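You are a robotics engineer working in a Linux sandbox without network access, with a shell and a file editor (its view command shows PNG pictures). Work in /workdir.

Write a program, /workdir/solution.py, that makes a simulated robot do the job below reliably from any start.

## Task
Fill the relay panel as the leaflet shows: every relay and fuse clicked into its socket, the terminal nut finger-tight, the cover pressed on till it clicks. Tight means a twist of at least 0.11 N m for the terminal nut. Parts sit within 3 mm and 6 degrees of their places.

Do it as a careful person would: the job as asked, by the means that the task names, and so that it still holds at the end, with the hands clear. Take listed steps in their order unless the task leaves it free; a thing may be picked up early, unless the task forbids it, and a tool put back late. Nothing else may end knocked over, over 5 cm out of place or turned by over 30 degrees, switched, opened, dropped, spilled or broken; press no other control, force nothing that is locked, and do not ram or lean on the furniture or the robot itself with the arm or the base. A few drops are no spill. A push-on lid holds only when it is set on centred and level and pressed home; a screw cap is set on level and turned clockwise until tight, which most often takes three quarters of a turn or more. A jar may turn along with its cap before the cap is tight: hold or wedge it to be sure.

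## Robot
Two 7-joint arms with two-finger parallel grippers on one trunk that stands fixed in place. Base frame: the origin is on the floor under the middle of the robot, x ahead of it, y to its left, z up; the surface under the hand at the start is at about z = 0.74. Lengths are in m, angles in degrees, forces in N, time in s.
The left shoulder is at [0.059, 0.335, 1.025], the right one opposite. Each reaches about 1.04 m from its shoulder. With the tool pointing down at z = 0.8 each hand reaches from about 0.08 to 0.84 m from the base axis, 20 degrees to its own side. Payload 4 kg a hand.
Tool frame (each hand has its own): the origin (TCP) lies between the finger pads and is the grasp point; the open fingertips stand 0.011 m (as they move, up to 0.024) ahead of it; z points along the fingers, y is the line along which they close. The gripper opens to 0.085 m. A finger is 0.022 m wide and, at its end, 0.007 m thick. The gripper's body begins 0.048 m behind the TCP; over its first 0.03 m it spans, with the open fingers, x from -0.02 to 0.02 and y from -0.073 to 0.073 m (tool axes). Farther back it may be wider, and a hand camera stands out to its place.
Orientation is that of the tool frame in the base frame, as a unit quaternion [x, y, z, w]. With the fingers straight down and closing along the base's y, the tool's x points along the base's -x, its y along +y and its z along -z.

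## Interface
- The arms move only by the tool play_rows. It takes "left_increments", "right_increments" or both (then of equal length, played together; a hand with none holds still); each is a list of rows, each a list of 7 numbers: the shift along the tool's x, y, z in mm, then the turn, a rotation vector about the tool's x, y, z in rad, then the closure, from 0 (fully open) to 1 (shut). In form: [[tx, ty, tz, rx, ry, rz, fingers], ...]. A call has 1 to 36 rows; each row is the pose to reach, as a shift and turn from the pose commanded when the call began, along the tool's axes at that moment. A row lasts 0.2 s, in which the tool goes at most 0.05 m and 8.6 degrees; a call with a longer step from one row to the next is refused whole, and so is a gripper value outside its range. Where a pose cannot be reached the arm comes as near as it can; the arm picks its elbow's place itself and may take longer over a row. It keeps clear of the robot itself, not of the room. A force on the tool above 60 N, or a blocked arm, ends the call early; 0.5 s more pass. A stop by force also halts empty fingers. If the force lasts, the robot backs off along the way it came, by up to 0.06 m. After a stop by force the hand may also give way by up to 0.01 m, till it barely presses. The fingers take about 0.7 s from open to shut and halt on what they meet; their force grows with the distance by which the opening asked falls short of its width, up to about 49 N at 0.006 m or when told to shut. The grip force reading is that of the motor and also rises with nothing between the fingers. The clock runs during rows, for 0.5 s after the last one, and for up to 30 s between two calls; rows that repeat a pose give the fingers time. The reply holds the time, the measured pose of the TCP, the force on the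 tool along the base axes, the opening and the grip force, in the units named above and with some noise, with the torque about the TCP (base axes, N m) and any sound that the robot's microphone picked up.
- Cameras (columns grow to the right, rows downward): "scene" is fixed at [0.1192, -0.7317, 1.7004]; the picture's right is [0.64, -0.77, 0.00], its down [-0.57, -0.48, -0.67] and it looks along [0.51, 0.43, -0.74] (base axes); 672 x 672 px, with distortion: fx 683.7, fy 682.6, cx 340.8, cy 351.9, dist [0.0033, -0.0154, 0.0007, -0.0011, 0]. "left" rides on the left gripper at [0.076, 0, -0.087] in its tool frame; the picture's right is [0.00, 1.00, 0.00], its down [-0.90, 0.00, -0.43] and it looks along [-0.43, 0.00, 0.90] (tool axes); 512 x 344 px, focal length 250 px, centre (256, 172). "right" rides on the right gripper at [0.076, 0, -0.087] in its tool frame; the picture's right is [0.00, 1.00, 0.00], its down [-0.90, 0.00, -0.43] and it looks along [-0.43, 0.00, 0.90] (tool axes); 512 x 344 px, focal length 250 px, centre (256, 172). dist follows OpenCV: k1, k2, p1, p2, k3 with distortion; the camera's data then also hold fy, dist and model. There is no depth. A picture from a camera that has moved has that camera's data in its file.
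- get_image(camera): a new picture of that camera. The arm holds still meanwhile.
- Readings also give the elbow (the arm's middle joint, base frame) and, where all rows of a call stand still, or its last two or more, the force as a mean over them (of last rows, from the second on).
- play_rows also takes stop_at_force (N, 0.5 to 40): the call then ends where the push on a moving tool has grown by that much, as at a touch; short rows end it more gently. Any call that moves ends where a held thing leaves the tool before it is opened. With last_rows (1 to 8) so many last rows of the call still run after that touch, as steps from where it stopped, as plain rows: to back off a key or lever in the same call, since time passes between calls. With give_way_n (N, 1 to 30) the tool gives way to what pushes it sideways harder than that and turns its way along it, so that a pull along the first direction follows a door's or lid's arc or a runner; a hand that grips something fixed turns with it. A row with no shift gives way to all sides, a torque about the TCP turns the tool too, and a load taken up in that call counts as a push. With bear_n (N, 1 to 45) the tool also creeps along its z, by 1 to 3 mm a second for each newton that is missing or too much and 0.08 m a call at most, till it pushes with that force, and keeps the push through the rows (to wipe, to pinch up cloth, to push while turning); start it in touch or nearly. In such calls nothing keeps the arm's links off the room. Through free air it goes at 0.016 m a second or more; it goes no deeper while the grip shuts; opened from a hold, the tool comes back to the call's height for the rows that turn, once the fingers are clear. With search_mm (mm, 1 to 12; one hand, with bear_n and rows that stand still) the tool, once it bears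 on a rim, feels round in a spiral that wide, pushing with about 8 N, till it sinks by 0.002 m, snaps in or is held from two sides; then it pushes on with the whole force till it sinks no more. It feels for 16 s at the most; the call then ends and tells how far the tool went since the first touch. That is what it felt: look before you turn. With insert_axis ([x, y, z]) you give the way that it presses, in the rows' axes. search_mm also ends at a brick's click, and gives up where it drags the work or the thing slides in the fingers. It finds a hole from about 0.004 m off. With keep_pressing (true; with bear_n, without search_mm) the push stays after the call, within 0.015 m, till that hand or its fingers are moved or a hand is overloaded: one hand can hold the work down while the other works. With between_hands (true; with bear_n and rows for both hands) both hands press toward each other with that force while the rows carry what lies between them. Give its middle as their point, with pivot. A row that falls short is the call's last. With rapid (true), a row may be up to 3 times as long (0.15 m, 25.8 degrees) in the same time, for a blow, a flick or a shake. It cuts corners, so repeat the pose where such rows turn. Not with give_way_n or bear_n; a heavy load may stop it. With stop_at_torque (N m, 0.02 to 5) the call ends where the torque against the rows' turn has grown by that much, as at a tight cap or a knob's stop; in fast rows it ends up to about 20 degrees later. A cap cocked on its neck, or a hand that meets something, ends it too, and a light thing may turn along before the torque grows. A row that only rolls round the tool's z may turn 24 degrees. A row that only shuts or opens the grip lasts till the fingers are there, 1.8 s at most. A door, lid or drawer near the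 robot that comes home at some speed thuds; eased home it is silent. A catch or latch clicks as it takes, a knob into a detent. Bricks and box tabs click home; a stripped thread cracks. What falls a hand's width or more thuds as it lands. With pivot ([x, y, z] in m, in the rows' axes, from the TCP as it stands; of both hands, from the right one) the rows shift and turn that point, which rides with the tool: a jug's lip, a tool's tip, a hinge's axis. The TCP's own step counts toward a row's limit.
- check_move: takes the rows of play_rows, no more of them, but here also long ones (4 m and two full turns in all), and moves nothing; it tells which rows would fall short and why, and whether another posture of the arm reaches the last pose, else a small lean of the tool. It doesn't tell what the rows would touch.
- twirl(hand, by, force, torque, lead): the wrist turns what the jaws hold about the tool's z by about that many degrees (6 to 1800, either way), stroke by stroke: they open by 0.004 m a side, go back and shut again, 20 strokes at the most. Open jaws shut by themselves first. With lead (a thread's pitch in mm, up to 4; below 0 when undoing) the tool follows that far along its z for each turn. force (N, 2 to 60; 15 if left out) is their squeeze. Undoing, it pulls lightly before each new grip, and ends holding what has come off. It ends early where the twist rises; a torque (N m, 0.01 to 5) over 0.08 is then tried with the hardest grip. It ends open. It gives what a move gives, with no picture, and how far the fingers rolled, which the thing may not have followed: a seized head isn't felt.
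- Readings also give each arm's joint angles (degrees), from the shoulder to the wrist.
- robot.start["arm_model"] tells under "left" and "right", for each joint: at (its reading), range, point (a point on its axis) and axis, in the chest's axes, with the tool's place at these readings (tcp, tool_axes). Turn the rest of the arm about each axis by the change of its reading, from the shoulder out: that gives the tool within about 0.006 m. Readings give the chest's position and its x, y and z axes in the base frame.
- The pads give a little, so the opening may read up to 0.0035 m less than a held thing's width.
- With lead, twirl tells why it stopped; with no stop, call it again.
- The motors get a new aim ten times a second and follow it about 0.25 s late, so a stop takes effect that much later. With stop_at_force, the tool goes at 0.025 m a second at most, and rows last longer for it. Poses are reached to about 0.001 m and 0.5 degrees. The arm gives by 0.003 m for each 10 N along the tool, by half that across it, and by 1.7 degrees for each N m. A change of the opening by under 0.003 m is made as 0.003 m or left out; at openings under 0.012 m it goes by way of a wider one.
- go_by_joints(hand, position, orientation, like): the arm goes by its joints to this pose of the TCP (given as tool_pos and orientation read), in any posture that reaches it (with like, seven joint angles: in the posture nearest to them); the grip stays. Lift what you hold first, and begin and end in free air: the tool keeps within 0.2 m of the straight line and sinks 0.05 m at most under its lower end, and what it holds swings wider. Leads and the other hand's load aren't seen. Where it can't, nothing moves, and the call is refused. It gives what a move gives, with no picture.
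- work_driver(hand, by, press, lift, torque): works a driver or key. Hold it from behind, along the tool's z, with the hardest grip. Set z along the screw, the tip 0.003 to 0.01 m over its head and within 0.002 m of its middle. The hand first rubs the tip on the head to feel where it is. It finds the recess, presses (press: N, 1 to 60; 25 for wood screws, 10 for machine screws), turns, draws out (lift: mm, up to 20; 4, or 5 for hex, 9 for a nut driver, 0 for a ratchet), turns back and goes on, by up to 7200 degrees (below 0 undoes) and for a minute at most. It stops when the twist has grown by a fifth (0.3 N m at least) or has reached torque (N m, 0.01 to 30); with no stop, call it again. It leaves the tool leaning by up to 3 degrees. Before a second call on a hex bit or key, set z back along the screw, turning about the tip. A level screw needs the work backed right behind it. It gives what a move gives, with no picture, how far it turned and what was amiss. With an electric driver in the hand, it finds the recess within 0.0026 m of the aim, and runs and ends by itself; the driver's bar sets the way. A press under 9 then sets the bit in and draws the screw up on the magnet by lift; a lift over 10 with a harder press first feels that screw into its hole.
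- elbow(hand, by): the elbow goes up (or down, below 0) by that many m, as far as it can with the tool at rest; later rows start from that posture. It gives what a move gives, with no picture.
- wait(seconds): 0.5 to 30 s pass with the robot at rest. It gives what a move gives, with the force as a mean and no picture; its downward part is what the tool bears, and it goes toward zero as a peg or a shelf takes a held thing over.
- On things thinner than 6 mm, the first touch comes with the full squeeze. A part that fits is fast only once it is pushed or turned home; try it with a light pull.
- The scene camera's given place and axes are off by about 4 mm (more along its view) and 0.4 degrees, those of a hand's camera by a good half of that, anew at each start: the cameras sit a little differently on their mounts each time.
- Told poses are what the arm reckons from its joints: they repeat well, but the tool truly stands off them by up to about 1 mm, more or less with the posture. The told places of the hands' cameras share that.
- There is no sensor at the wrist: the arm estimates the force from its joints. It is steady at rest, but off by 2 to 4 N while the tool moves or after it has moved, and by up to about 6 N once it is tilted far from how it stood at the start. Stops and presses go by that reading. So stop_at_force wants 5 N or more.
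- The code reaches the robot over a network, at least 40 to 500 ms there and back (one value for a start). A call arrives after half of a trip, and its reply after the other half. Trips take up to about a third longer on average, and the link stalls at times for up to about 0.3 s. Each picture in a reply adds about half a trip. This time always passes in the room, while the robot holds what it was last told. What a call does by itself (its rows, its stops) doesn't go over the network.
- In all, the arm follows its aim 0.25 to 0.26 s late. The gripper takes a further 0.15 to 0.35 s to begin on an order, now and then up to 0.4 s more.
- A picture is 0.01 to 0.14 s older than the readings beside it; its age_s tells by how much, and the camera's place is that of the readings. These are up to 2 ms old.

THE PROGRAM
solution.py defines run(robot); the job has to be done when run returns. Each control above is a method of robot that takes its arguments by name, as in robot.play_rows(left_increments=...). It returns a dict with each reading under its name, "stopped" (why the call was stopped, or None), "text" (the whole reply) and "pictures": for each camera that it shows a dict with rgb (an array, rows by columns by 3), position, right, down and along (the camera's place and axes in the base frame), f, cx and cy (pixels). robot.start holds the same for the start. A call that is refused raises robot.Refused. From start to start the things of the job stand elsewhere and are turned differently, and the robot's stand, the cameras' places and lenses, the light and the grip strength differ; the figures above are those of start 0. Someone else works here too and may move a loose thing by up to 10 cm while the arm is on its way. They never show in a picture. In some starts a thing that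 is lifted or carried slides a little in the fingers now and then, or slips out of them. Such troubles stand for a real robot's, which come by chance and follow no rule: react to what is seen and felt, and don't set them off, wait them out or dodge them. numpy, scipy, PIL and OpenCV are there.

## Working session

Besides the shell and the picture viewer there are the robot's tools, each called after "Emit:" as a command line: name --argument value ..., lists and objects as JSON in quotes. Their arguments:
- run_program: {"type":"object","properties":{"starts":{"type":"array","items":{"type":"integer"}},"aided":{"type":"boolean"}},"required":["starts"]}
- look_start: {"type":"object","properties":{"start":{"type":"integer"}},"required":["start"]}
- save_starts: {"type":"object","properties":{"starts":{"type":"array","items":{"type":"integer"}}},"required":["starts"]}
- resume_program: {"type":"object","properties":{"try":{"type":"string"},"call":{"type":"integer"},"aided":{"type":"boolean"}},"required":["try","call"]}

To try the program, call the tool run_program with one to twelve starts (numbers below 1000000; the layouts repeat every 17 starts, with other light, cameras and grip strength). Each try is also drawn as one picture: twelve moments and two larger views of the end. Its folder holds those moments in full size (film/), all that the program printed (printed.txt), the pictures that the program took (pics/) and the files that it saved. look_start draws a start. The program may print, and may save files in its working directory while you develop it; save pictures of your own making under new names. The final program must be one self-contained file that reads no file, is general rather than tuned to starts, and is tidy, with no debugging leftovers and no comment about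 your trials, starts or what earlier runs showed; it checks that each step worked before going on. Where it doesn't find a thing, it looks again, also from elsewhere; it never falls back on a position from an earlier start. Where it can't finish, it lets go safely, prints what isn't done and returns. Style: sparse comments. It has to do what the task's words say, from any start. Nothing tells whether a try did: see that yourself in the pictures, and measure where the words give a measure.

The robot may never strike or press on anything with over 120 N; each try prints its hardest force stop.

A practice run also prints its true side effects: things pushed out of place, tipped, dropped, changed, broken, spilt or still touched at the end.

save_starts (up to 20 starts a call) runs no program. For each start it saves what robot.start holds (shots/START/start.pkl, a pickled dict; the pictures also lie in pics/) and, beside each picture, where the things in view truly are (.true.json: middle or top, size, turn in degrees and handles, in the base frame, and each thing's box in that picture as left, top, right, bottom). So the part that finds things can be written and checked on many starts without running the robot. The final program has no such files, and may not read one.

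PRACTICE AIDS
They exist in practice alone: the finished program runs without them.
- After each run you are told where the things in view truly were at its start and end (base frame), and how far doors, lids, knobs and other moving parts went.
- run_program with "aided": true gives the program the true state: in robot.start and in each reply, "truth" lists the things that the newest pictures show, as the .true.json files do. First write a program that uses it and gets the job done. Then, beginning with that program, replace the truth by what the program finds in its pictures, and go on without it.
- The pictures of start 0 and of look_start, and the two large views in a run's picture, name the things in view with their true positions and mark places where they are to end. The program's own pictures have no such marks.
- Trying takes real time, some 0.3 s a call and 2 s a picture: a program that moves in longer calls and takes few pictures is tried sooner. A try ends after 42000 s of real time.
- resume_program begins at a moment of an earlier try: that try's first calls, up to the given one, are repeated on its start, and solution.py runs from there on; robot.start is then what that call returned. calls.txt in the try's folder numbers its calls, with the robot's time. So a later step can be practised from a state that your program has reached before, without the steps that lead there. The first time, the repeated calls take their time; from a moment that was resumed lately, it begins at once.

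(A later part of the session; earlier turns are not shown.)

```bash
mkdir -p /workdir/src && cd /workdir && cat > src/explore_base.py <<'EOF'
import math, pickle, time
import numpy as np
from scipy.spatial.transform import Rotation as Rot

def pose(R, p):
    T = np.eye(4); T[:3, :3] = R; T[:3, 3] = p
    return T
def unit(v):
    v = np.asarray(v, float); return v / np.linalg.norm(v)
def frame(z, x):
    z = unit(z); y = unit(np.cross(z, x)); return np.column_stack([np.cross(y, z), y, z])
CAM = pose(np.array([[0, 1, 0], [-0.9026, 0, -0.4305], [-0.4305, 0, 0.9026]]).T, [0.076, 0, -0.087])

class Kin:
    def __init__(s, start, side):
        m = start['arm_model'][side]
        A = np.array(start['chest axes'], float).T; c = np.array(start['chest position'])
        s.at = np.radians(m['at']); s.lim = np.radians(m['range'])
        s.P = np.array(m['point']) @ A.T + c
        s.W = np.array(m['axis']) @ A.T; s.W /= np.linalg.norm(s.W, axis=1)[:, None]
        s.T0 = pose(Rot.from_matrix(A @ np.array(m['tool_axes']).T).as_matrix(), A @ m['tcp'] + c)
        s.K = [np.array([[0, -w[2], w[1]], [w[2], 0, -w[0]], [-w[1], w[0], 0]]) for w in s.W]
        s.K2 = [k @ k for k in s.K]
    def fk(s, q):
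        R = np.eye(3); t = np.zeros(3); P = np.empty((7, 3)); W = np.empty((7, 3))
        for i in range(7):
            P[i] = R @ s.P[i] + t; W[i] = R @ s.W[i]
            d = q[i] - s.at[i]
            R = R @ (np.eye(3) + math.sin(d) * s.K[i] + (1 - math.cos(d)) * s.K2[i])
            t = P[i] - R @ s.P[i]
        return pose(R, t) @ s.T0, P, W
    def ik(s, T, q0, pref):
        q = np.array(q0, float)
        for it in range(80):
            F, P, W = s.fk(q)
            e = np.r_[T[:3, 3] - F[:3, 3], 0.3 * Rot.from_matrix(T[:3, :3] @ F[:3, :3].T).as_rotvec()]
            J = np.vstack([np.cross(W, F[:3, 3] - P).T, 0.3 * W.T])
            Ji = J.T @ np.linalg.inv(J @ J.T + 1e-4 * np.eye(6))
            dq = Ji @ e
            if it < 50:
                g = (pref - q) * np.array([.3, .3, .5, 0, .1, 0, 0])
                dq += g - Ji @ (J @ g)
            q += dq * min(1, 0.4 / max(1e-9, np.abs(dq).max()))
            q[6] = (q[6] + np.pi) % (2 * np.pi) - np.pi
            q[:6] = np.clip(q[:6], s.lim[:6, 0] + .04, s.lim[:6, 1] - .04)
        return q, np.linalg.norm(e)

class Bot:
    def __init__(s, robot):
        s.r = robot; s.last = robot.start; s.shots = []
        s.kin = {h: Kin(robot.start, h) for h in ('left', 'right')}
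        s.grip = {'left': 0., 'right': 0.}
    def T(s, h):
        return pose(Rot.from_quat(s.last[h + '_orientation']).as_matrix(), s.last[h + '_tool_pos'])
    def q(s, h):
        return np.radians(s.last[h + '_joint angles'])
    def go(s, h, T):
        q, e = s.kin[h].ik(T, s.q(h), s.kin[h].at)
        t = time.time(); c = s.last['clock']
        try:
            s.last = s.r.go_by_joints(hand=h, position=T[:3, 3].tolist(), orientation=Rot.from_matrix(T[:3, :3]).as_quat().tolist(), like=np.degrees(q).tolist())
        except s.r.Refused as x:
            print('refused', h, T[:3, 3], e, np.degrees(q).round(), x); return False
        D = np.linalg.inv(s.T(h)) @ T
        print('go', h, T[:3, 3].round(3), 'ik', round(e, 4), np.degrees(q).round(), np.degrees(s.q(h)).round(), 'err', (D[:3, 3] * 1000).round(1), np.degrees(Rot.from_matrix(D[:3, :3]).as_rotvec()).round(2), s.last['stopped'], 'dt', round(s.last['clock'] - c, 1), round(time.time() - t, 1))
        return True
    def move(s, h, T, grip=None, step=0.03, hold=0, **kw):
        if grip is not None: s.grip[h] = grip
        D = np.linalg.inv(s.T(h)) @ T
        r = Rot.from_matrix(D[:3, :3]).as_rotvec(); p = D[:3, 3]
        n = int(min(36 - hold, max(1, math.ceil(np.linalg.norm(p) / step), math.ceil(np.linalg.norm(r) / 0.13))))
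        rows = [[*(p * 1000 * k / n), *(r * k / n), s.grip[h]] for k in list(range(1, n + 1)) + [n] * hold]
        s.last = s.r.play_rows(**{h + '_increments': rows}, **kw)
        return s.last
    def shot(s, h, tag=''):
        t = time.time()
        s.last = s.r.get_image(camera=h)
        p = dict(s.last['pictures'][h]); p['cam'] = h; p['tag'] = tag
        p['T'] = {k: s.T(k) for k in ('left', 'right')}; p['truth'] = s.last.get('truth')
        p['width'] = {k: s.last[k + '_gripper_width'] for k in ('left', 'right')}
        p['q'] = {k: s.q(k) for k in ('left', 'right')}
        s.shots.append(p)
        return p
    def look(s, h, at, frm, up=(-1, 0, 0), tag=''):
        z = unit(np.array(at) - frm); x = unit(np.cross(-np.array(up, float), z)); y = np.cross(z, x)
        T = pose(np.column_stack([x, y, z]), frm) @ np.linalg.inv(CAM)
        if s.go(h, T): return s.shot(h, tag)
    def save(s, name='shots.pkl'):
        pickle.dump(s.shots, open(name, 'wb'))
def down(x, y, z, yaw=180):
    return pose(frame([0, 0, -1], [math.cos(math.radians(yaw)), math.sin(math.radians(yaw)), 0]), [x, y, z])
EOF
cat src/explore_base.py > solution.py; cat >> solution.py <<'EOF'

def run(robot):
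    b = Bot(robot)
    print(robot.start.keys()); print(robot.start.get('truth'))
    t=time.time()
    r = b.move('right', down(0.45, -0.2, 1.0)); print(time.time()-t, r['text'], r['pictures'].keys(), r.keys())
    b.shot('right')
    for x, y, z, yaw in [(0.56,-0.2,0.9,180),(0.58,-0.12,0.84,180),(0.58,-0.2,0.84,180),(0.58,-0.28,0.84,180),(0.53,-0.28,0.84,180),(0.53,-0.14,0.84,180),(0.6,-0.25,0.85,-90),(0.6,-0.15,0.85,-90),(0.6,-0.2,0.86,90),
                         (0.441,-0.132,0.81,180),(0.441,-0.132,0.81,90),(0.441,-0.132,0.81,-90),(0.441,-0.132,0.81,0),
                         (0.496,-0.269,0.81,0),(0.496,-0.269,0.81,-90),(0.496,-0.269,0.81,160),(0.496,-0.269,0.81,70),
                         (0.439,-0.379,0.80,180),(0.46,-0.04,0.79,180),(0.46,-0.04,0.79,110),(0.46,-0.04,0.79,-70),
                         (0.5,-0.55,0.95,180),(0.5,-0.55,0.9,90),(0.5,-0.55,0.9,-90)]:
        if b.T('right')[2,3] < 0.89: b.move('right', b.T('right') @ pose(np.eye(3), [0,0,-0.07]))
        if b.go('right', down(x, y, max(z,0.91), yaw)):
            b.move('right', down(x, y, z, yaw)); b.shot('right', str((x,y,z,yaw)))
    b.go('right', down(0.45, -0.3, 1.0))
    b.look('right', (0.85,-0.28,0.85), (0.62,-0.28,1.02), up=(0,0,-1), tag='leaf')
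    b.look('right', (0.85,-0.12,0.85), (0.62,-0.12,1.02), up=(0,0,-1), tag='leaf')
    b.go('right', down(0.45, -0.3, 1.0))
    for x, y, z, yaw in [(0.56,0.12,0.92,180),(0.56,0.12,0.85,180),(0.6,0.12,0.88,90),(0.6,0.12,0.88,-90)]:
        if b.go('left', down(x, y, max(z,0.91), yaw)):
            b.move('left', down(x, y, z, yaw)); b.shot('left', str((x,y,z,yaw)))
    b.save()
EOF
python3 -c "import solution"
```

```text
(no output)
```

Emit:
run_program --starts '[0]' --aided true

```text
start 0: the program crashed; ended at 1 s after 2 calls; force stops 0; side effects: none; picture: runs/002_start0/film.png
truly, at the start (base frame, m): grey panel relay middle [0.786, 0.255, 0.754], turned -151.0 degrees; black panel relay middle [0.662, -0.042, 0.757], turned -90.0 degrees; purple panel relay middle [0.441, -0.132, 0.754], turned -14.0 degrees; black panel relay middle [0.735, -0.028, 0.754], turned 83.0 degrees; grey panel relay middle [0.496, -0.269, 0.754], turned 67.0 degrees; green thirty amp fuse middle [0.599, 0.232, 0.75], turned 144.0 degrees; blue sixty amp fuse middle [0.412, 0.003, 0.744], turned -109.0 degrees; yellow twenty amp fuse middle [0.337, 0.069, 0.744], turned 70.0 degrees; red fifty amp fuse middle [0.744, 0.116, 0.744], turned -66.0 degrees; orange forty amp fuse middle [0.6, 0.291, 0.744], turned -126.0 degrees; red fifty amp fuse middle [0.511, 0.034, 0.748], turned 38.0 degrees; yellow twenty amp fuse middle [0.742, 0.043, 0.744], turned -41.0 degrees; orange forty amp fuse middle [0.507, 0.256, 0.744], turned -105.0 degrees; green thirty amp fuse middle [0.46, -0.04, 0.744], turned -160.0 degrees; blue sixty amp fuse middle [0.442, 0.134, 0.744], turned 96.0 degrees; terminal nut middle [0.439, -0.379, 0.749], turned 174.0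 degrees
truly, at the end (base frame, m): grey panel relay middle [0.786, 0.255, 0.754], turned -151.0 degrees; black panel relay middle [0.662, -0.042, 0.757], turned -90.0 degrees; purple panel relay middle [0.441, -0.132, 0.754], turned -14.0 degrees; black panel relay middle [0.735, -0.028, 0.754], turned 83.0 degrees; grey panel relay middle [0.496, -0.269, 0.754], turned 67.0 degrees; green thirty amp fuse middle [0.599, 0.232, 0.75], turned 144.0 degrees; blue sixty amp fuse middle [0.412, 0.003, 0.744], turned -109.0 degrees; yellow twenty amp fuse middle [0.337, 0.069, 0.744], turned 70.0 degrees; red fifty amp fuse middle [0.744, 0.116, 0.744], turned -66.0 degrees; orange forty amp fuse middle [0.6, 0.291, 0.744], turned -126.0 degrees; red fifty amp fuse middle [0.511, 0.034, 0.748], turned 38.0 degrees; yellow twenty amp fuse middle [0.742, 0.043, 0.744], turned -41.0 degrees; orange forty amp fuse middle [0.507, 0.256, 0.744], turned -105.0 degrees; green thirty amp fuse middle [0.46, -0.04, 0.744], turned -160.0 degrees; blue sixty amp fuse middle [0.442, 0.134, 0.744], turned 96.0 degrees; terminal nut middle [0.439, -0.379, 0.749], turned 174.0 degrees
, 'tilt': 87, 'foot_top_z': [0.739, 0.749]}, {'name': 'green thirty amp fuse', 'centre': [0.46, -0.04, 0.744], 'size': [0.029, 0.009, 0.033], 'yaw': -160.0, 'tilt': 87, 'foot_top_z': [0.739, 0.749]}, {'name': 'blue sixty amp fuse', 'centre': [0.442, 0.134, 0.744], 'size': [0.029, 0.009, 0.033], 'yaw': 96.0, 'tilt': 87, 'foot_top_z': [0.739, 0.749]}, {'name': 'terminal nut', 'centre': [0.439, -0.379, 0.749], 'size': [0.022, 0.022, 0.019], 'yaw': 174.0, 'tilt': 0, 'foot_top_z': [0.74, 0.759]}]
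0.5804917812347412 clock: 1.2
left_tool_pos: [0.4845, 0.2463, 1.074]
left_orientation: [0.0, 1.0, 0.0, 0.0]
left_contact_force: [-0.1, -0.5, -0.3]
left_wrist_torque: [0.08, -0.05, -0.06]
left_gripper_width: 0.0852
left_grasp_force: 0.0
left_joint angles: [-5.6, 18.5, -23.6, 80.7, 7.3, 82.3, 162.1]
left_elbow: [0.1899, 0.349, 1.4251]
right_tool_pos: [0.4502, -0.2007, 0.9993]
right_orientation: [0.001, 1.0, 0.0, 0.0]
right_contact_force: [2.2, -0.6, -0.5]
right_wrist_torque: [0.07, 0.32, 0.12]
right_gripper_width: 0.0852
right_grasp_force: 0.0
right_joint angles: [-12.0, 21.7, -42.0, 94.7, 15.3, 69.5, 146.5]
right_elbow: [0.2072, -0.3679, 1.4171]
right joints allow a turn about the tool's z of: [350.0, -80.0]
chest position: [0.0001, -0.0, 1.025]
chest axes: [[1.0, 0.0, 0.0], [0.0, 1.0, 0.0001], [0.0, -0.0001, 1.0]] dict_keys([]) dict_keys(['stopped', 'text', 'clock', 'left_tool_pos', 'left_orientation', 'left_contact_force', 'left_wrist_torque', 'left_gripper_width', 'left_grasp_force', 'left_joint angles', 'left_elbow', 'right_tool_pos', 'right_orientation', 'right_contact_force', 'right_wrist_torque', 'right_gripper_width', 'right_grasp_force', 'right_joint angles', 'right_elbow', "right joints allow a turn about the tool's z of", 'chest position', 'chest axes', 'truth', 'pictures'])
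Traceback (most recent call last):
  File "solution.py", line 98, in run
    b.shot('right')
    ~~~~~~^^^^^^^^^
  File "solution.py", line 79, in shot
    p['T'] = {k: s.T(k) for k in ('left', 'right')}; p['truth'] = s.last.get('truth')
                 ~~~^^^
  File "solution.py", line 54, in T
    return pose(Rot.from_quat(s.last[h + '_orientation']).as_matrix(), s.last[h + '_tool_pos'])
                              ~~~~~~^^^^^^^^^^^^^^^^^^^^
KeyError: 'left_orientation'
```

```bash
cd /workdir && python3 - <<'EOF'
for f in ['src/explore_base.py','solution.py']:
    t=open(f).read()
    t=t.replace("s.last = s.r.get_image(camera=h)\n        p = dict(s.last['pictures'][h])","r = s.r.get_image(camera=h); print('shot', len(s.shots), round(time.time()-t,1), list(r.keys()) if not s.shots else '')\n        p = dict(r['pictures'][h])").replace("s.last.get('truth')","r.get('truth')")
    t=t.replace("    print(robot.start.keys()); print(robot.start.get('truth'))\n","").replace("; print(time.time()-t, r['text'], r['pictures'].keys(), r.keys())","")
    open(f,'w').write(t)
EOF
```

```text
(no output)
```

Emit:
run_program --starts '[0]' --aided true

```text
start 0: the program ran to its end; ended at 256 s after 112 calls; force stops 0; side effects: none; picture: runs/003_start0/film.png
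truly, at the start (base frame, m): grey panel relay middle [0.786, 0.255, 0.754], turned -151.0 degrees; black panel relay middle [0.662, -0.042, 0.757], turned -90.0 degrees; purple panel relay middle [0.441, -0.132, 0.754], turned -14.0 degrees; black panel relay middle [0.735, -0.028, 0.754], turned 83.0 degrees; grey panel relay middle [0.496, -0.269, 0.754], turned 67.0 degrees; green thirty amp fuse middle [0.599, 0.232, 0.75], turned 144.0 degrees; blue sixty amp fuse middle [0.412, 0.003, 0.744], turned -109.0 degrees; yellow twenty amp fuse middle [0.337, 0.069, 0.744], turned 70.0 degrees; red fifty amp fuse middle [0.744, 0.116, 0.744], turned -66.0 degrees; orange forty amp fuse middle [0.6, 0.291, 0.744], turned -126.0 degrees; red fifty amp fuse middle [0.511, 0.034, 0.748], turned 38.0 degrees; yellow twenty amp fuse middle [0.742, 0.043, 0.744], turned -41.0 degrees; orange forty amp fuse middle [0.507, 0.256, 0.744], turned -105.0 degrees; green thirty amp fuse middle [0.46, -0.04, 0.744], turned -160.0 degrees; blue sixty amp fuse middle [0.442, 0.134, 0.744], turned 96.0 degrees; terminal nut middle [0.439, -0.379, 0.749], turned 174.0 degrees
truly, at the end (base frame, m): grey panel relay middle [0.786, 0.255, 0.754], turned -151.0 degrees; black panel relay middle [0.662, -0.042, 0.757], turned -90.0 degrees; purple panel relay middle [0.441, -0.132, 0.754], turned -14.0 degrees; black panel relay middle [0.735, -0.028, 0.754], turned 83.0 degrees; grey panel relay middle [0.496, -0.269, 0.754], turned 67.0 degrees; green thirty amp fuse middle [0.599, 0.232, 0.75], turned 144.0 degrees; blue sixty amp fuse middle [0.412, 0.003, 0.744], turned -109.0 degrees; yellow twenty amp fuse middle [0.337, 0.069, 0.744], turned 70.0 degrees; red fifty amp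 fuse middle [0.744, 0.116, 0.744], turned -66.0 degrees; orange forty amp fuse middle [0.6, 0.291, 0.744], turned -126.0 degrees; red fifty amp fuse middle [0.511, 0.034, 0.748], turned 38.0 degrees; yellow twenty amp fuse middle [0.742, 0.043, 0.744], turned -41.0 degrees; orange forty amp fuse middle [0.507, 0.256, 0.744], turned -105.0 degrees; green thirty amp fuse middle [0.46, -0.04, 0.744], turned -160.0 degrees; blue sixty amp fuse middle [0.442, 0.134, 0.744], turned 96.0 degrees; terminal nut middle [0.439, -0.379, 0.749], turned 174.0 degrees
8 0.3 
go right [ 0.46 -0.04  0.91] ik 0.0 [ 11.  39. -43.  88.  29.  64. 120.] [ 11.  40. -43.  88.  29.  64. 121.] err [ 0.5 -0.2 -0.8] [0.   0.   0.11] None dt 2.9 1.4
shot 19 0.6 
go right [ 0.46 -0.04  0.91] ik 0.0 [ 11.  39. -43.  88.  29.  64.  50.] [ 12.  39. -41.  88.  28.  64.  52.] err [-0.3 -0.4  0.3] [0.07 0.09 0.11] None dt 4.2 2.2
shot 20 0.4 
go right [ 0.46 -0.04  0.91] ik 0.0 [  11.   39.  -43.   88.   29.   64. -129.] [  13.   38.  -39.   88.   26.   63. -127.] err [ 0.2  0.6 -0.6] [0.  0.  0.2] None dt 9.6 5.2
shot 21 0.4 
go right [ 0.5  -0.55  0.95] ik 0.0 [ -45.   33.  -29.   85.   17.   67. -167.] [ -42.   32.  -24.   85.   13.   66. -165.] err [-0.1  0.5 -0.4] [-0.   -0.11 -0.11] None dt 3.3 1.7
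shot 22 0.3 
go right [ 0.5  -0.55  0.91] ik 0.0 [-44.  35. -28.  88.  18.  61. 101.] [-45.  36. -29.  88.  19.  61. 101.] err [-0.  -0.5 -0.4] [0.   0.16 0.  ] None dt 14.3 6.6
shot 23 0.3 
go right [ 0.5  -0.55  0.91] ik 0.0 [-44.  35. -28.  88.  18.  61. -79.] [-43.  35. -26.  88.  16.  60. -77.] err [ 0.2  0.5 -0.2] [-0.08  0.08  0.16] None dt 9.9 5.0
shot 24 0.4 
go right [ 0.45 -0.3   1.  ] ik 0.0 [-24.  18. -37.  98.  11.  68. 164.] [-25.  18. -38.  98.  12.  68. 163.] err [-0.1  0.  -0.6] [ 0.23 -0.   -0.23] None dt 13.0 6.4
go right [ 0.728 -0.28   0.979] ik 0.0 [-14.  39. -35.  78.  37.  45. 150.] [-13.  39. -34.  78.  37.  45. 150.] err [ 0.6 -0.4 -1. ] [-0.25 -0.15 -0.06] None dt 2.2 1.5
shot 25 0.4 
go right [ 0.728 -0.12   0.979] ik 0.0 [  4.  44. -37.  69.  47.  55. 132.] [  4.  44. -36.  68.  46.  55. 132.] err [0.8 1.1 0.6] [ 0.06 -0.01  0.22] None dt 2.6 1.4
shot 26 0.4 
go right [ 0.45 -0.3   1.  ] ik 0.0 [-24.  18. -37.  98.  11.  68. 164.] [-24.  18. -37.  98.  12.  68. 164.] err [ 0.   0.4 -0. ] [-0.11  0.11 -0.23] None dt 3.4 1.8
go left [0.56 0.12 0.92] ik 0.0 [  9.  40. -25.  76.  17.  67. 145.] [  9.  40. -24.  76.  17.  67. 145.] err [ 0.3  0.  -0.3] [0. 0. 0.] None dt 1.9 1.0
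shot 27 0.4 
go left [0.56 0.12 0.91] ik 0.0 [  9.  41. -24.  77.  17.  66. 145.] [  9.  40. -24.  77.  17.  66. 145.] err [ 0.  -0.7  0. ] [0. 0. 0.] None dt 1.0 0.5
shot 28 0.3 
go left [0.6  0.12 0.91] ik 0.0 [  10.   45.  -23.   68.   17.   70. -123.] [  11.   44.  -20.   68.   15.   70. -121.] err [ 0.1  0.  -0.1] [ 0.16 -0.   -0.16] None dt 14.2 7.4
shot 29 0.3 
go left [0.6  0.12 0.91] ik 0.0 [ 10.  45. -23.  68.  17.  70.  57.] [ 10.  45. -24.  68.  18.  70.  57.] err [-0.2 -0.1 -0.7] [-0.16 -0.    0.08] None dt 9.9 5.0
shot 30 0.4
```

```bash
cd /workdir; ls runs/003_start0 runs/003_start0/pics | head -30; cat > vw.py <<'EOF'
import pickle, sys, numpy as np, cv2
def load(p): return pickle.load(open(p,'rb'))
def sheet(ims, out, cols=2, labels=None):
    h=max(i.shape[0] for i in ims); w=max(i.shape[1] for i in ims)
    rows=(len(ims)+cols-1)//cols
    W=np.zeros((rows*h,cols*w,3),np.uint8)
    for k,i in enumerate(ims):
        i=np.ascontiguousarray(i).copy()
        if labels is not None: cv2.putText(i,str(labels[k]),(3,14),0,0.5,(255,255,0),1,cv2.LINE_AA)
        W[(k//cols)*h:(k//cols)*h+i.shape[0],(k%cols)*w:(k%cols)*w+i.shape[1]]=i
    cv2.imwrite(out,W[...,::-1])
def crop(im,c,r,s):
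    if np.isscalar(r): r=(r,r)
    M=np.array([[s,0,-(c[0]-r[0])*s],[0,s,-(c[1]-r[1])*s]],float)
    return cv2.warpAffine(np.ascontiguousarray(im),M,(int(2*r[0]*s),int(2*r[1]*s)),flags=cv2.INTER_CUBIC)
def proj(p,X):
    d=np.asarray(X)-p['position']; z=d@p['along']
    return np.stack([p['cx']+p['f']*(d@p['right'])/z,p['cy']+p['f']*(d@p['down'])/z],-1)
EOF
python3 -c "
from vw import *
S=load('runs/003_start0/shots.pkl')
ix=[1,2,4,5,7,9]
sheet([cv2.resize(S[i]['rgb'],None,fx=1.5,fy=1.5,interpolation=cv2.INTER_CUBIC) for i in ix],'v/a.png',2,ix)
"
```

```text
runs/003_start0:
calls.txt
film
film.png
pics
printed.txt
shots.pkl
solution.py

runs/003_start0/pics:
000_left.json
000_left.png
000_right.json
000_right.png
000_scene.json
000_scene.png
002_right.json
002_right.png
005_right.json
005_right.png
009_right.json
009_right.png
013_right.json
013_right.png
018_right.json
018_right.png
023_right.json
023_right.png
028_right.json
028_right.png
```

View /workdir/v/a.png

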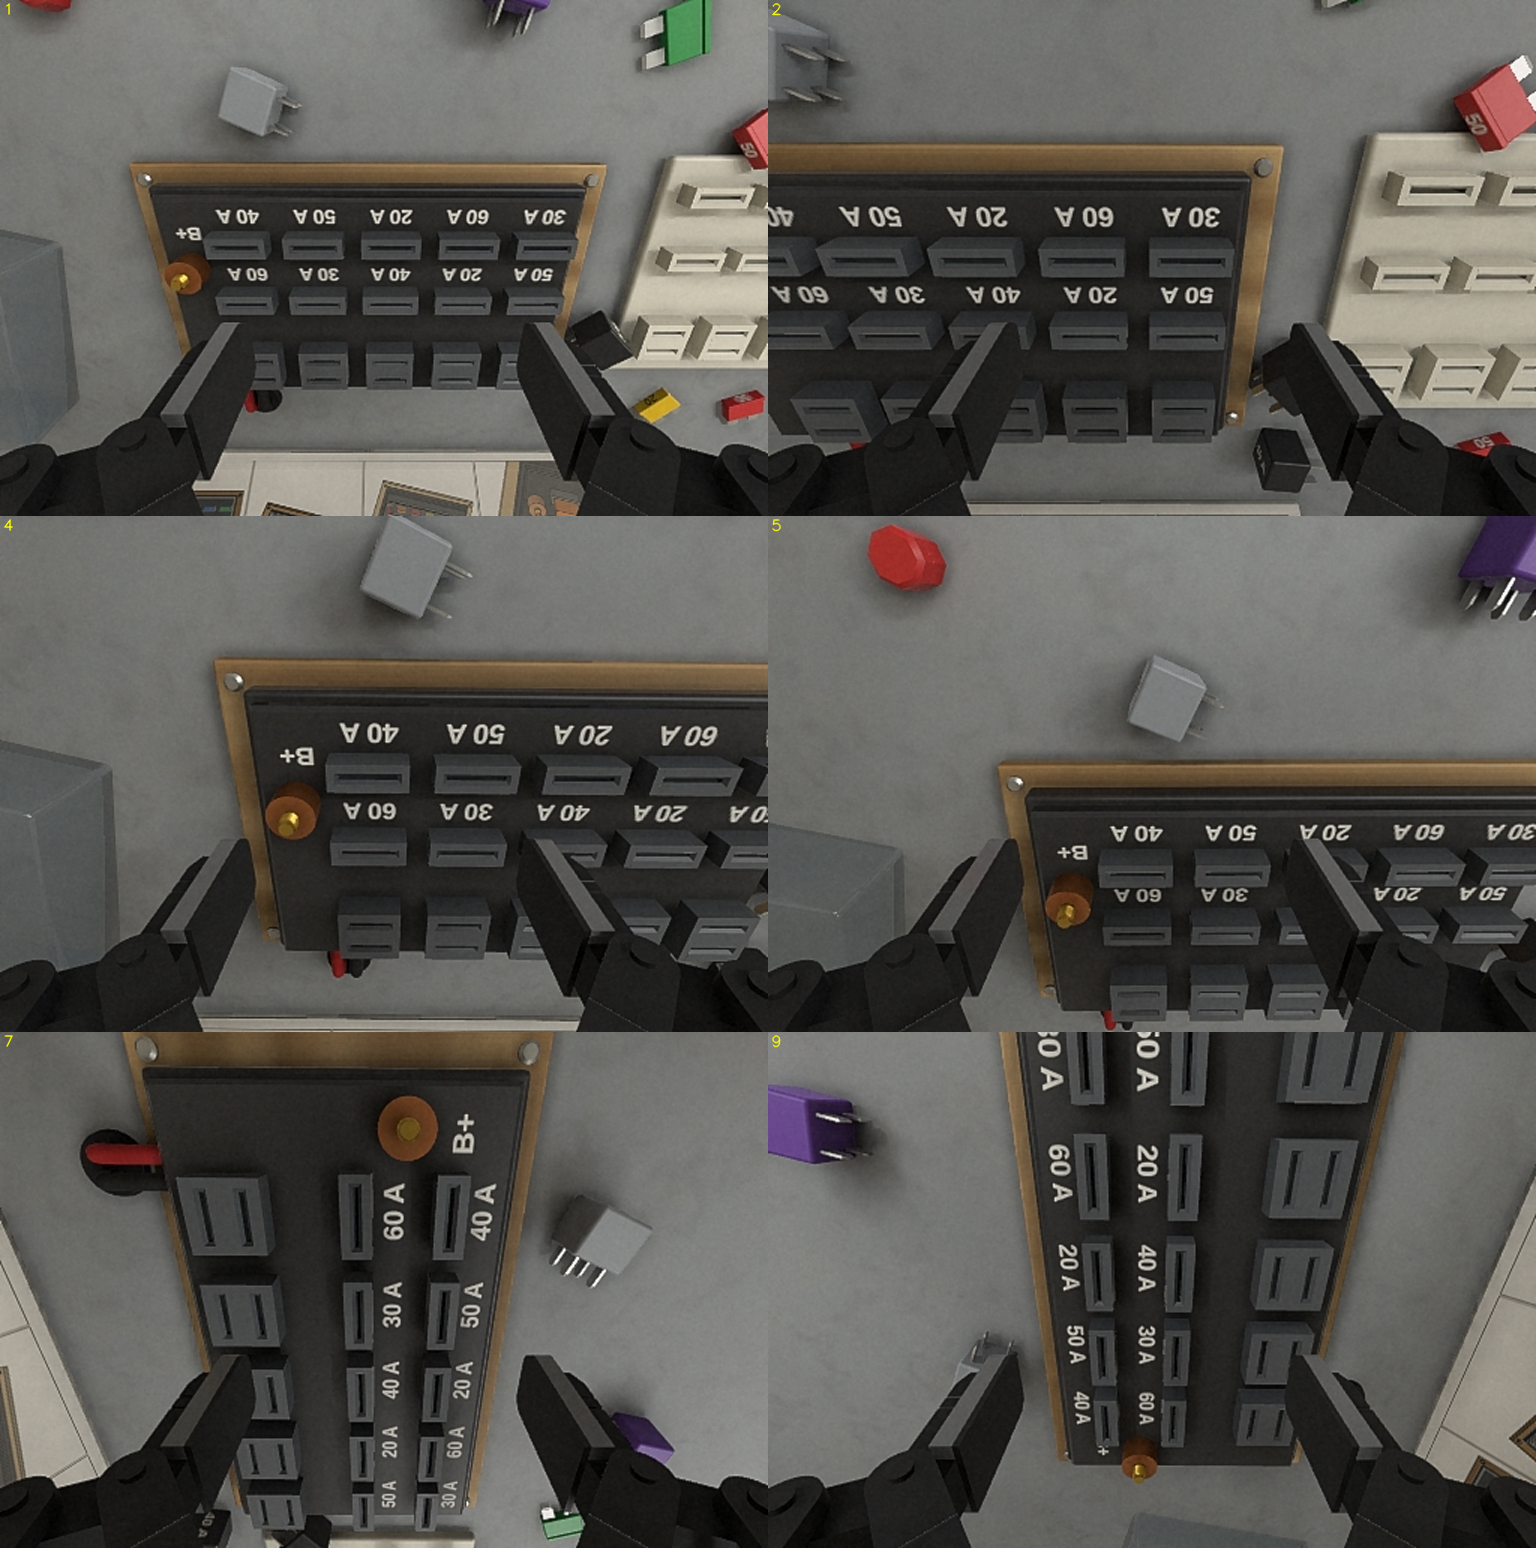

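```bash
cd /workdir; python3 -c "
from vw import *
S=load('runs/003_start0/shots.pkl')
ims=[];lab=[]
for ix,X in [([10,11,12,13],(0.441,-0.132,0.754)),([14,15,16,17],(0.496,-0.269,0.754)),([19,20,21],(0.46,-0.04,0.744)),([18],(0.439,-0.379,0.749))]:
    for i in ix:
        ims.append(crop(S[i]['rgb'],proj(S[i],X),55,3)); lab.append(i)
sheet(ims,'v/a.png',4,lab)
ix=[22,23,25,26,28,29]
sheet([S[i]['rgb'] for i in ix],'v/b.png',2,ix)
"
```

```text
(no output)
```

View /workdir/v/a.png

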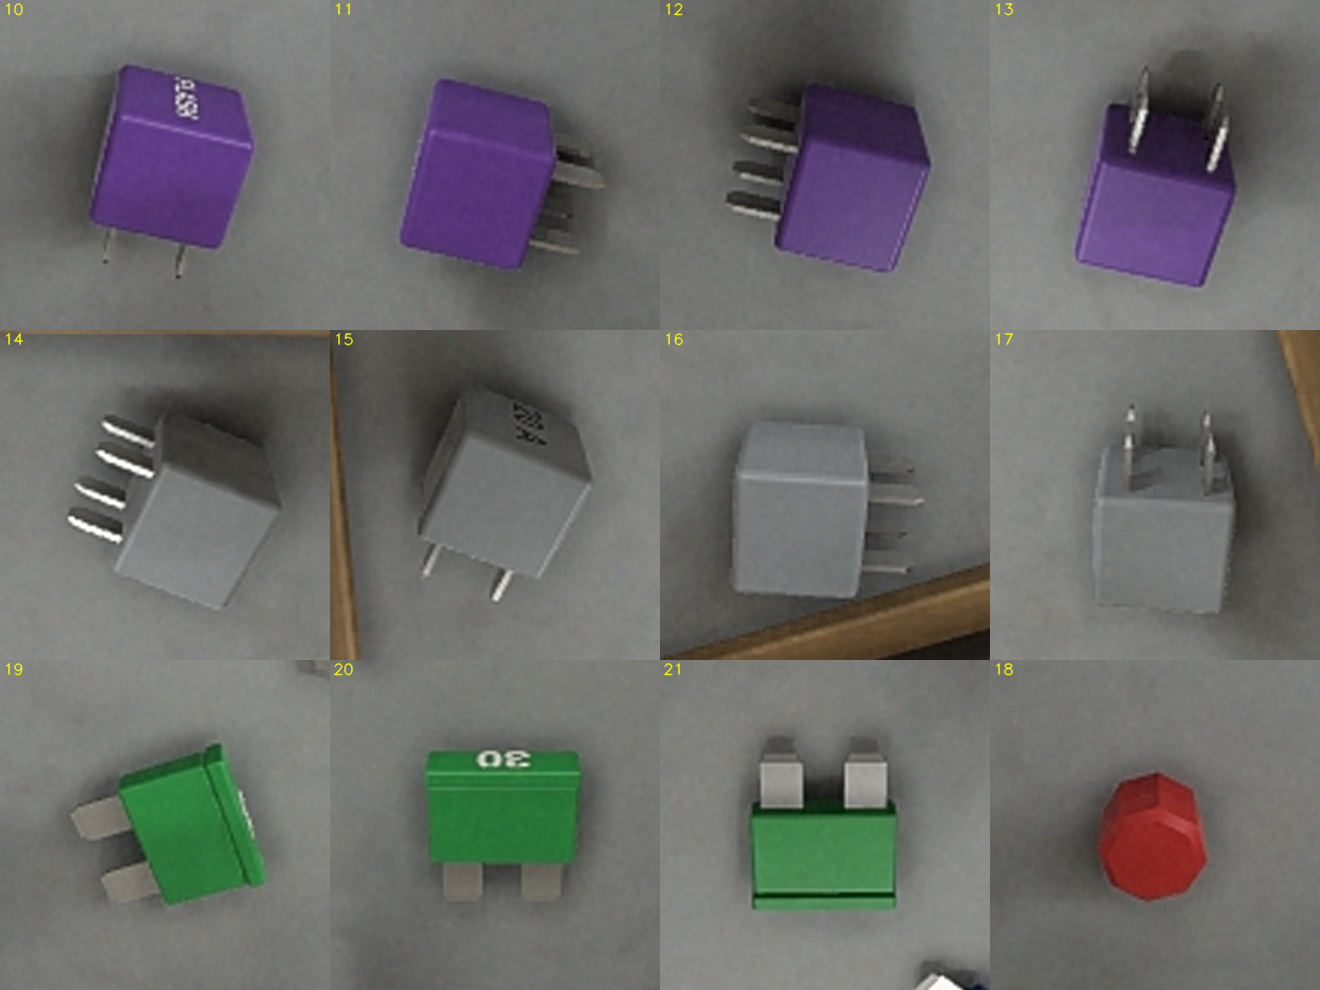

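View /workdir/v/b.png

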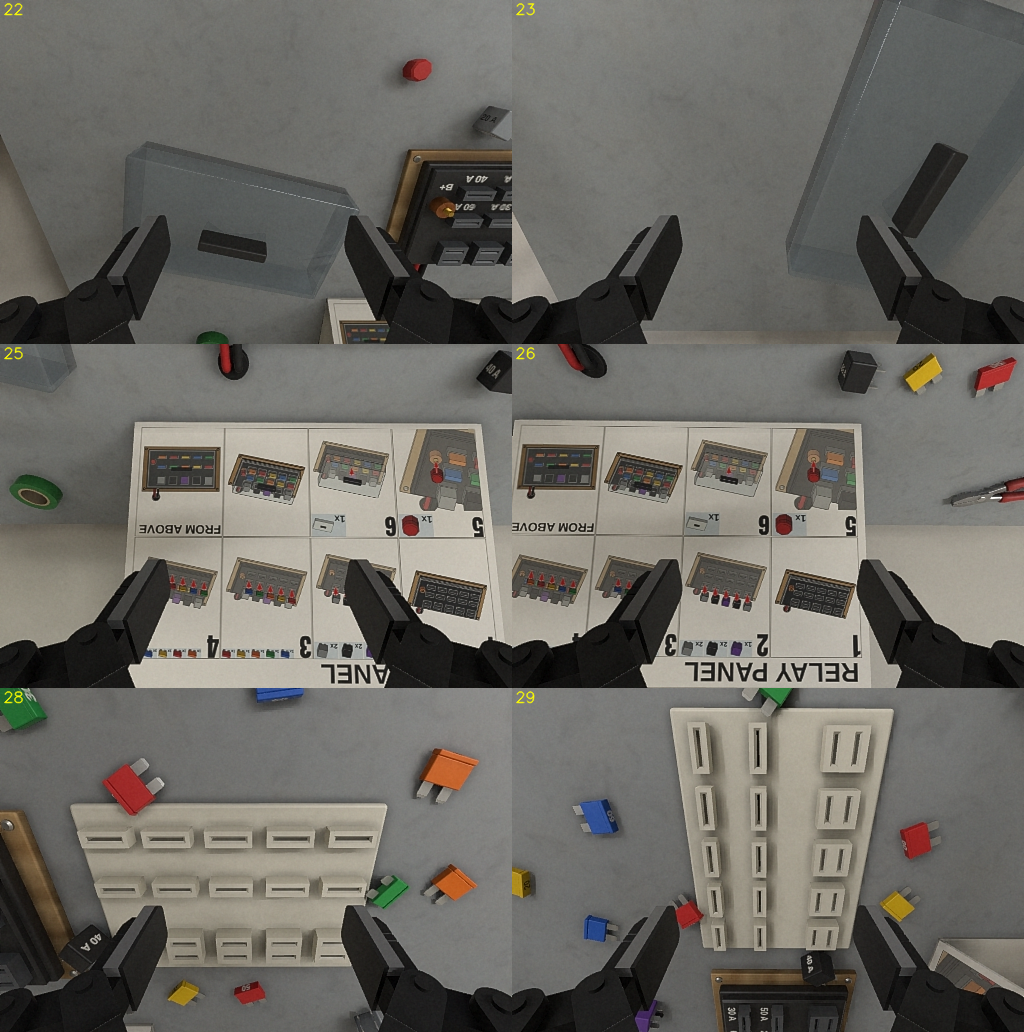

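```bash
cd /workdir; cat >> vw.py <<'EOF'
def rect(p,x0,x1,y0,y1,z,res):
    xs=np.arange(x1,x0,-res); ys=np.arange(y1,y0,-res)
    X,Y=np.meshgrid(xs,ys,indexing='ij')
    uv=proj(p,np.stack([X,Y,np.full_like(X,z)],-1)).astype(np.float32)
    return cv2.remap(np.ascontiguousarray(p['rgb']),uv[...,0],uv[...,1],cv2.INTER_CUBIC)
def ray(p,u,v):
    d=p['along']+p['right']*(u-p['cx'])/p['f']+p['down']*(v-p['cy'])/p['f']; return d/np.linalg.norm(d)
def tri(obs):
    A=np.zeros((3,3));b=np.zeros(3)
    for p,u,v in obs:
        d=ray(p,u,v);M=np.eye(3)-np.outer(d,d);A+=M;b+=M@p['position']
    X=np.linalg.solve(A,b)
    return X,[np.round(proj(p,X)-(u,v),1) for p,u,v in obs]
EOF
python3 -c "
from vw import *
S=load('runs/003_start0/shots.pkl')
def o(i,u,v,ox,oy): return (S[i],(u-ox+.5)/1.5-.5,(v-oy+.5)/1.5-.5)
L={1:(0,0),2:(768,0),4:(0,516),5:(768,516),7:(0,1032),9:(768,1032)}
def T(name,*a):
    X,r=tri([o(i,u,v,*L[i]) for i,u,v in a]); print(name,X.round(4),r)
T('screwFR',(1,146,179),(4,234,681),(5,1015,783),(7,528,1052))
T('screwFL',(1,591,180),(2,1262,167))
T('woodFR',(1,131,164),(4,216,659),(5,999,766))
T('woodFL',(1,606,165),(2,1283,146))
T('studtop',(1,180,282),(4,287,828),(5,1065,920),(7,408,1129),(9,1139,1476))
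T('slot40',(1,237,249),(4,366,777),(5,1135,876),(7,452,1231))
T('slot60',(1,246,305),(4,368,854),(5,1136,933),(7,355,1231))
T('slot30L',(1,546,250),(2,1192,260))
T('B+',(1,188,234),(4,297,756),(5,1072,853),(7,464,1134))
T('bodyFR',(4,251,706),(5,1031,811),(7,524,1083))
ims=[rect(S[i],0.50,0.70,-0.36,-0.04,z,0.00025) for i,z in [(7,0.777),(9,0.777)]]
sheet(ims,'v/a.png',1)
"
```

```text
screwFR [ 0.5409 -0.3504  0.7518] [array([-0.5, -0. ]), array([ 0.2, -0.7]), array([0.6, 0.3]), array([-0.2, -0.5])]
screwFL [ 0.5422 -0.0698  0.7509] [array([ 0.1, -0.2]), array([-0.1,  0.3])]
woodFR [ 0.532  -0.3583  0.7493] [array([-0. , -0.1]), array([-0.3,  0.1]), array([ 0.2, -0. ])]
woodFL [ 0.5336 -0.06    0.7463] [array([ 0.2, -0.4]), array([-0.2,  0.5])]
studtop [ 0.5927 -0.3217  0.7935] [array([-1.5,  1. ]), array([ 0.4, -1.6]), array([0.2, 0.1]), array([-0.8,  0.8]), array([-0.2, -0.6])]
slot40 [ 0.5727 -0.2867  0.7877] [array([-1.4, -0.4]), array([3.3, 0.1]), array([2.4, 1.4]), array([ 0.8, -4.6])]
slot60 [ 0.6115 -0.287   0.7871] [array([-0.3, -0.2]), array([ 2.3, -0.8]), array([2.4, 2.8]), array([ 1.2, -5.6])]
slot30L [ 0.5766 -0.1034  0.7802] [array([-0.1, -1. ]), array([0.1, 1.4])]
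B+ [ 0.569  -0.3197  0.7739] [array([-0.2, -0.3]), array([-0.1, -0.5]), array([0.4, 0.6]), array([-0.3, -0.2])]
bodyFR [ 0.547  -0.3378  0.7706] [array([-0.4, -1.4]), array([0.4, 0.9]), array([-0.4, -0.3])]
```

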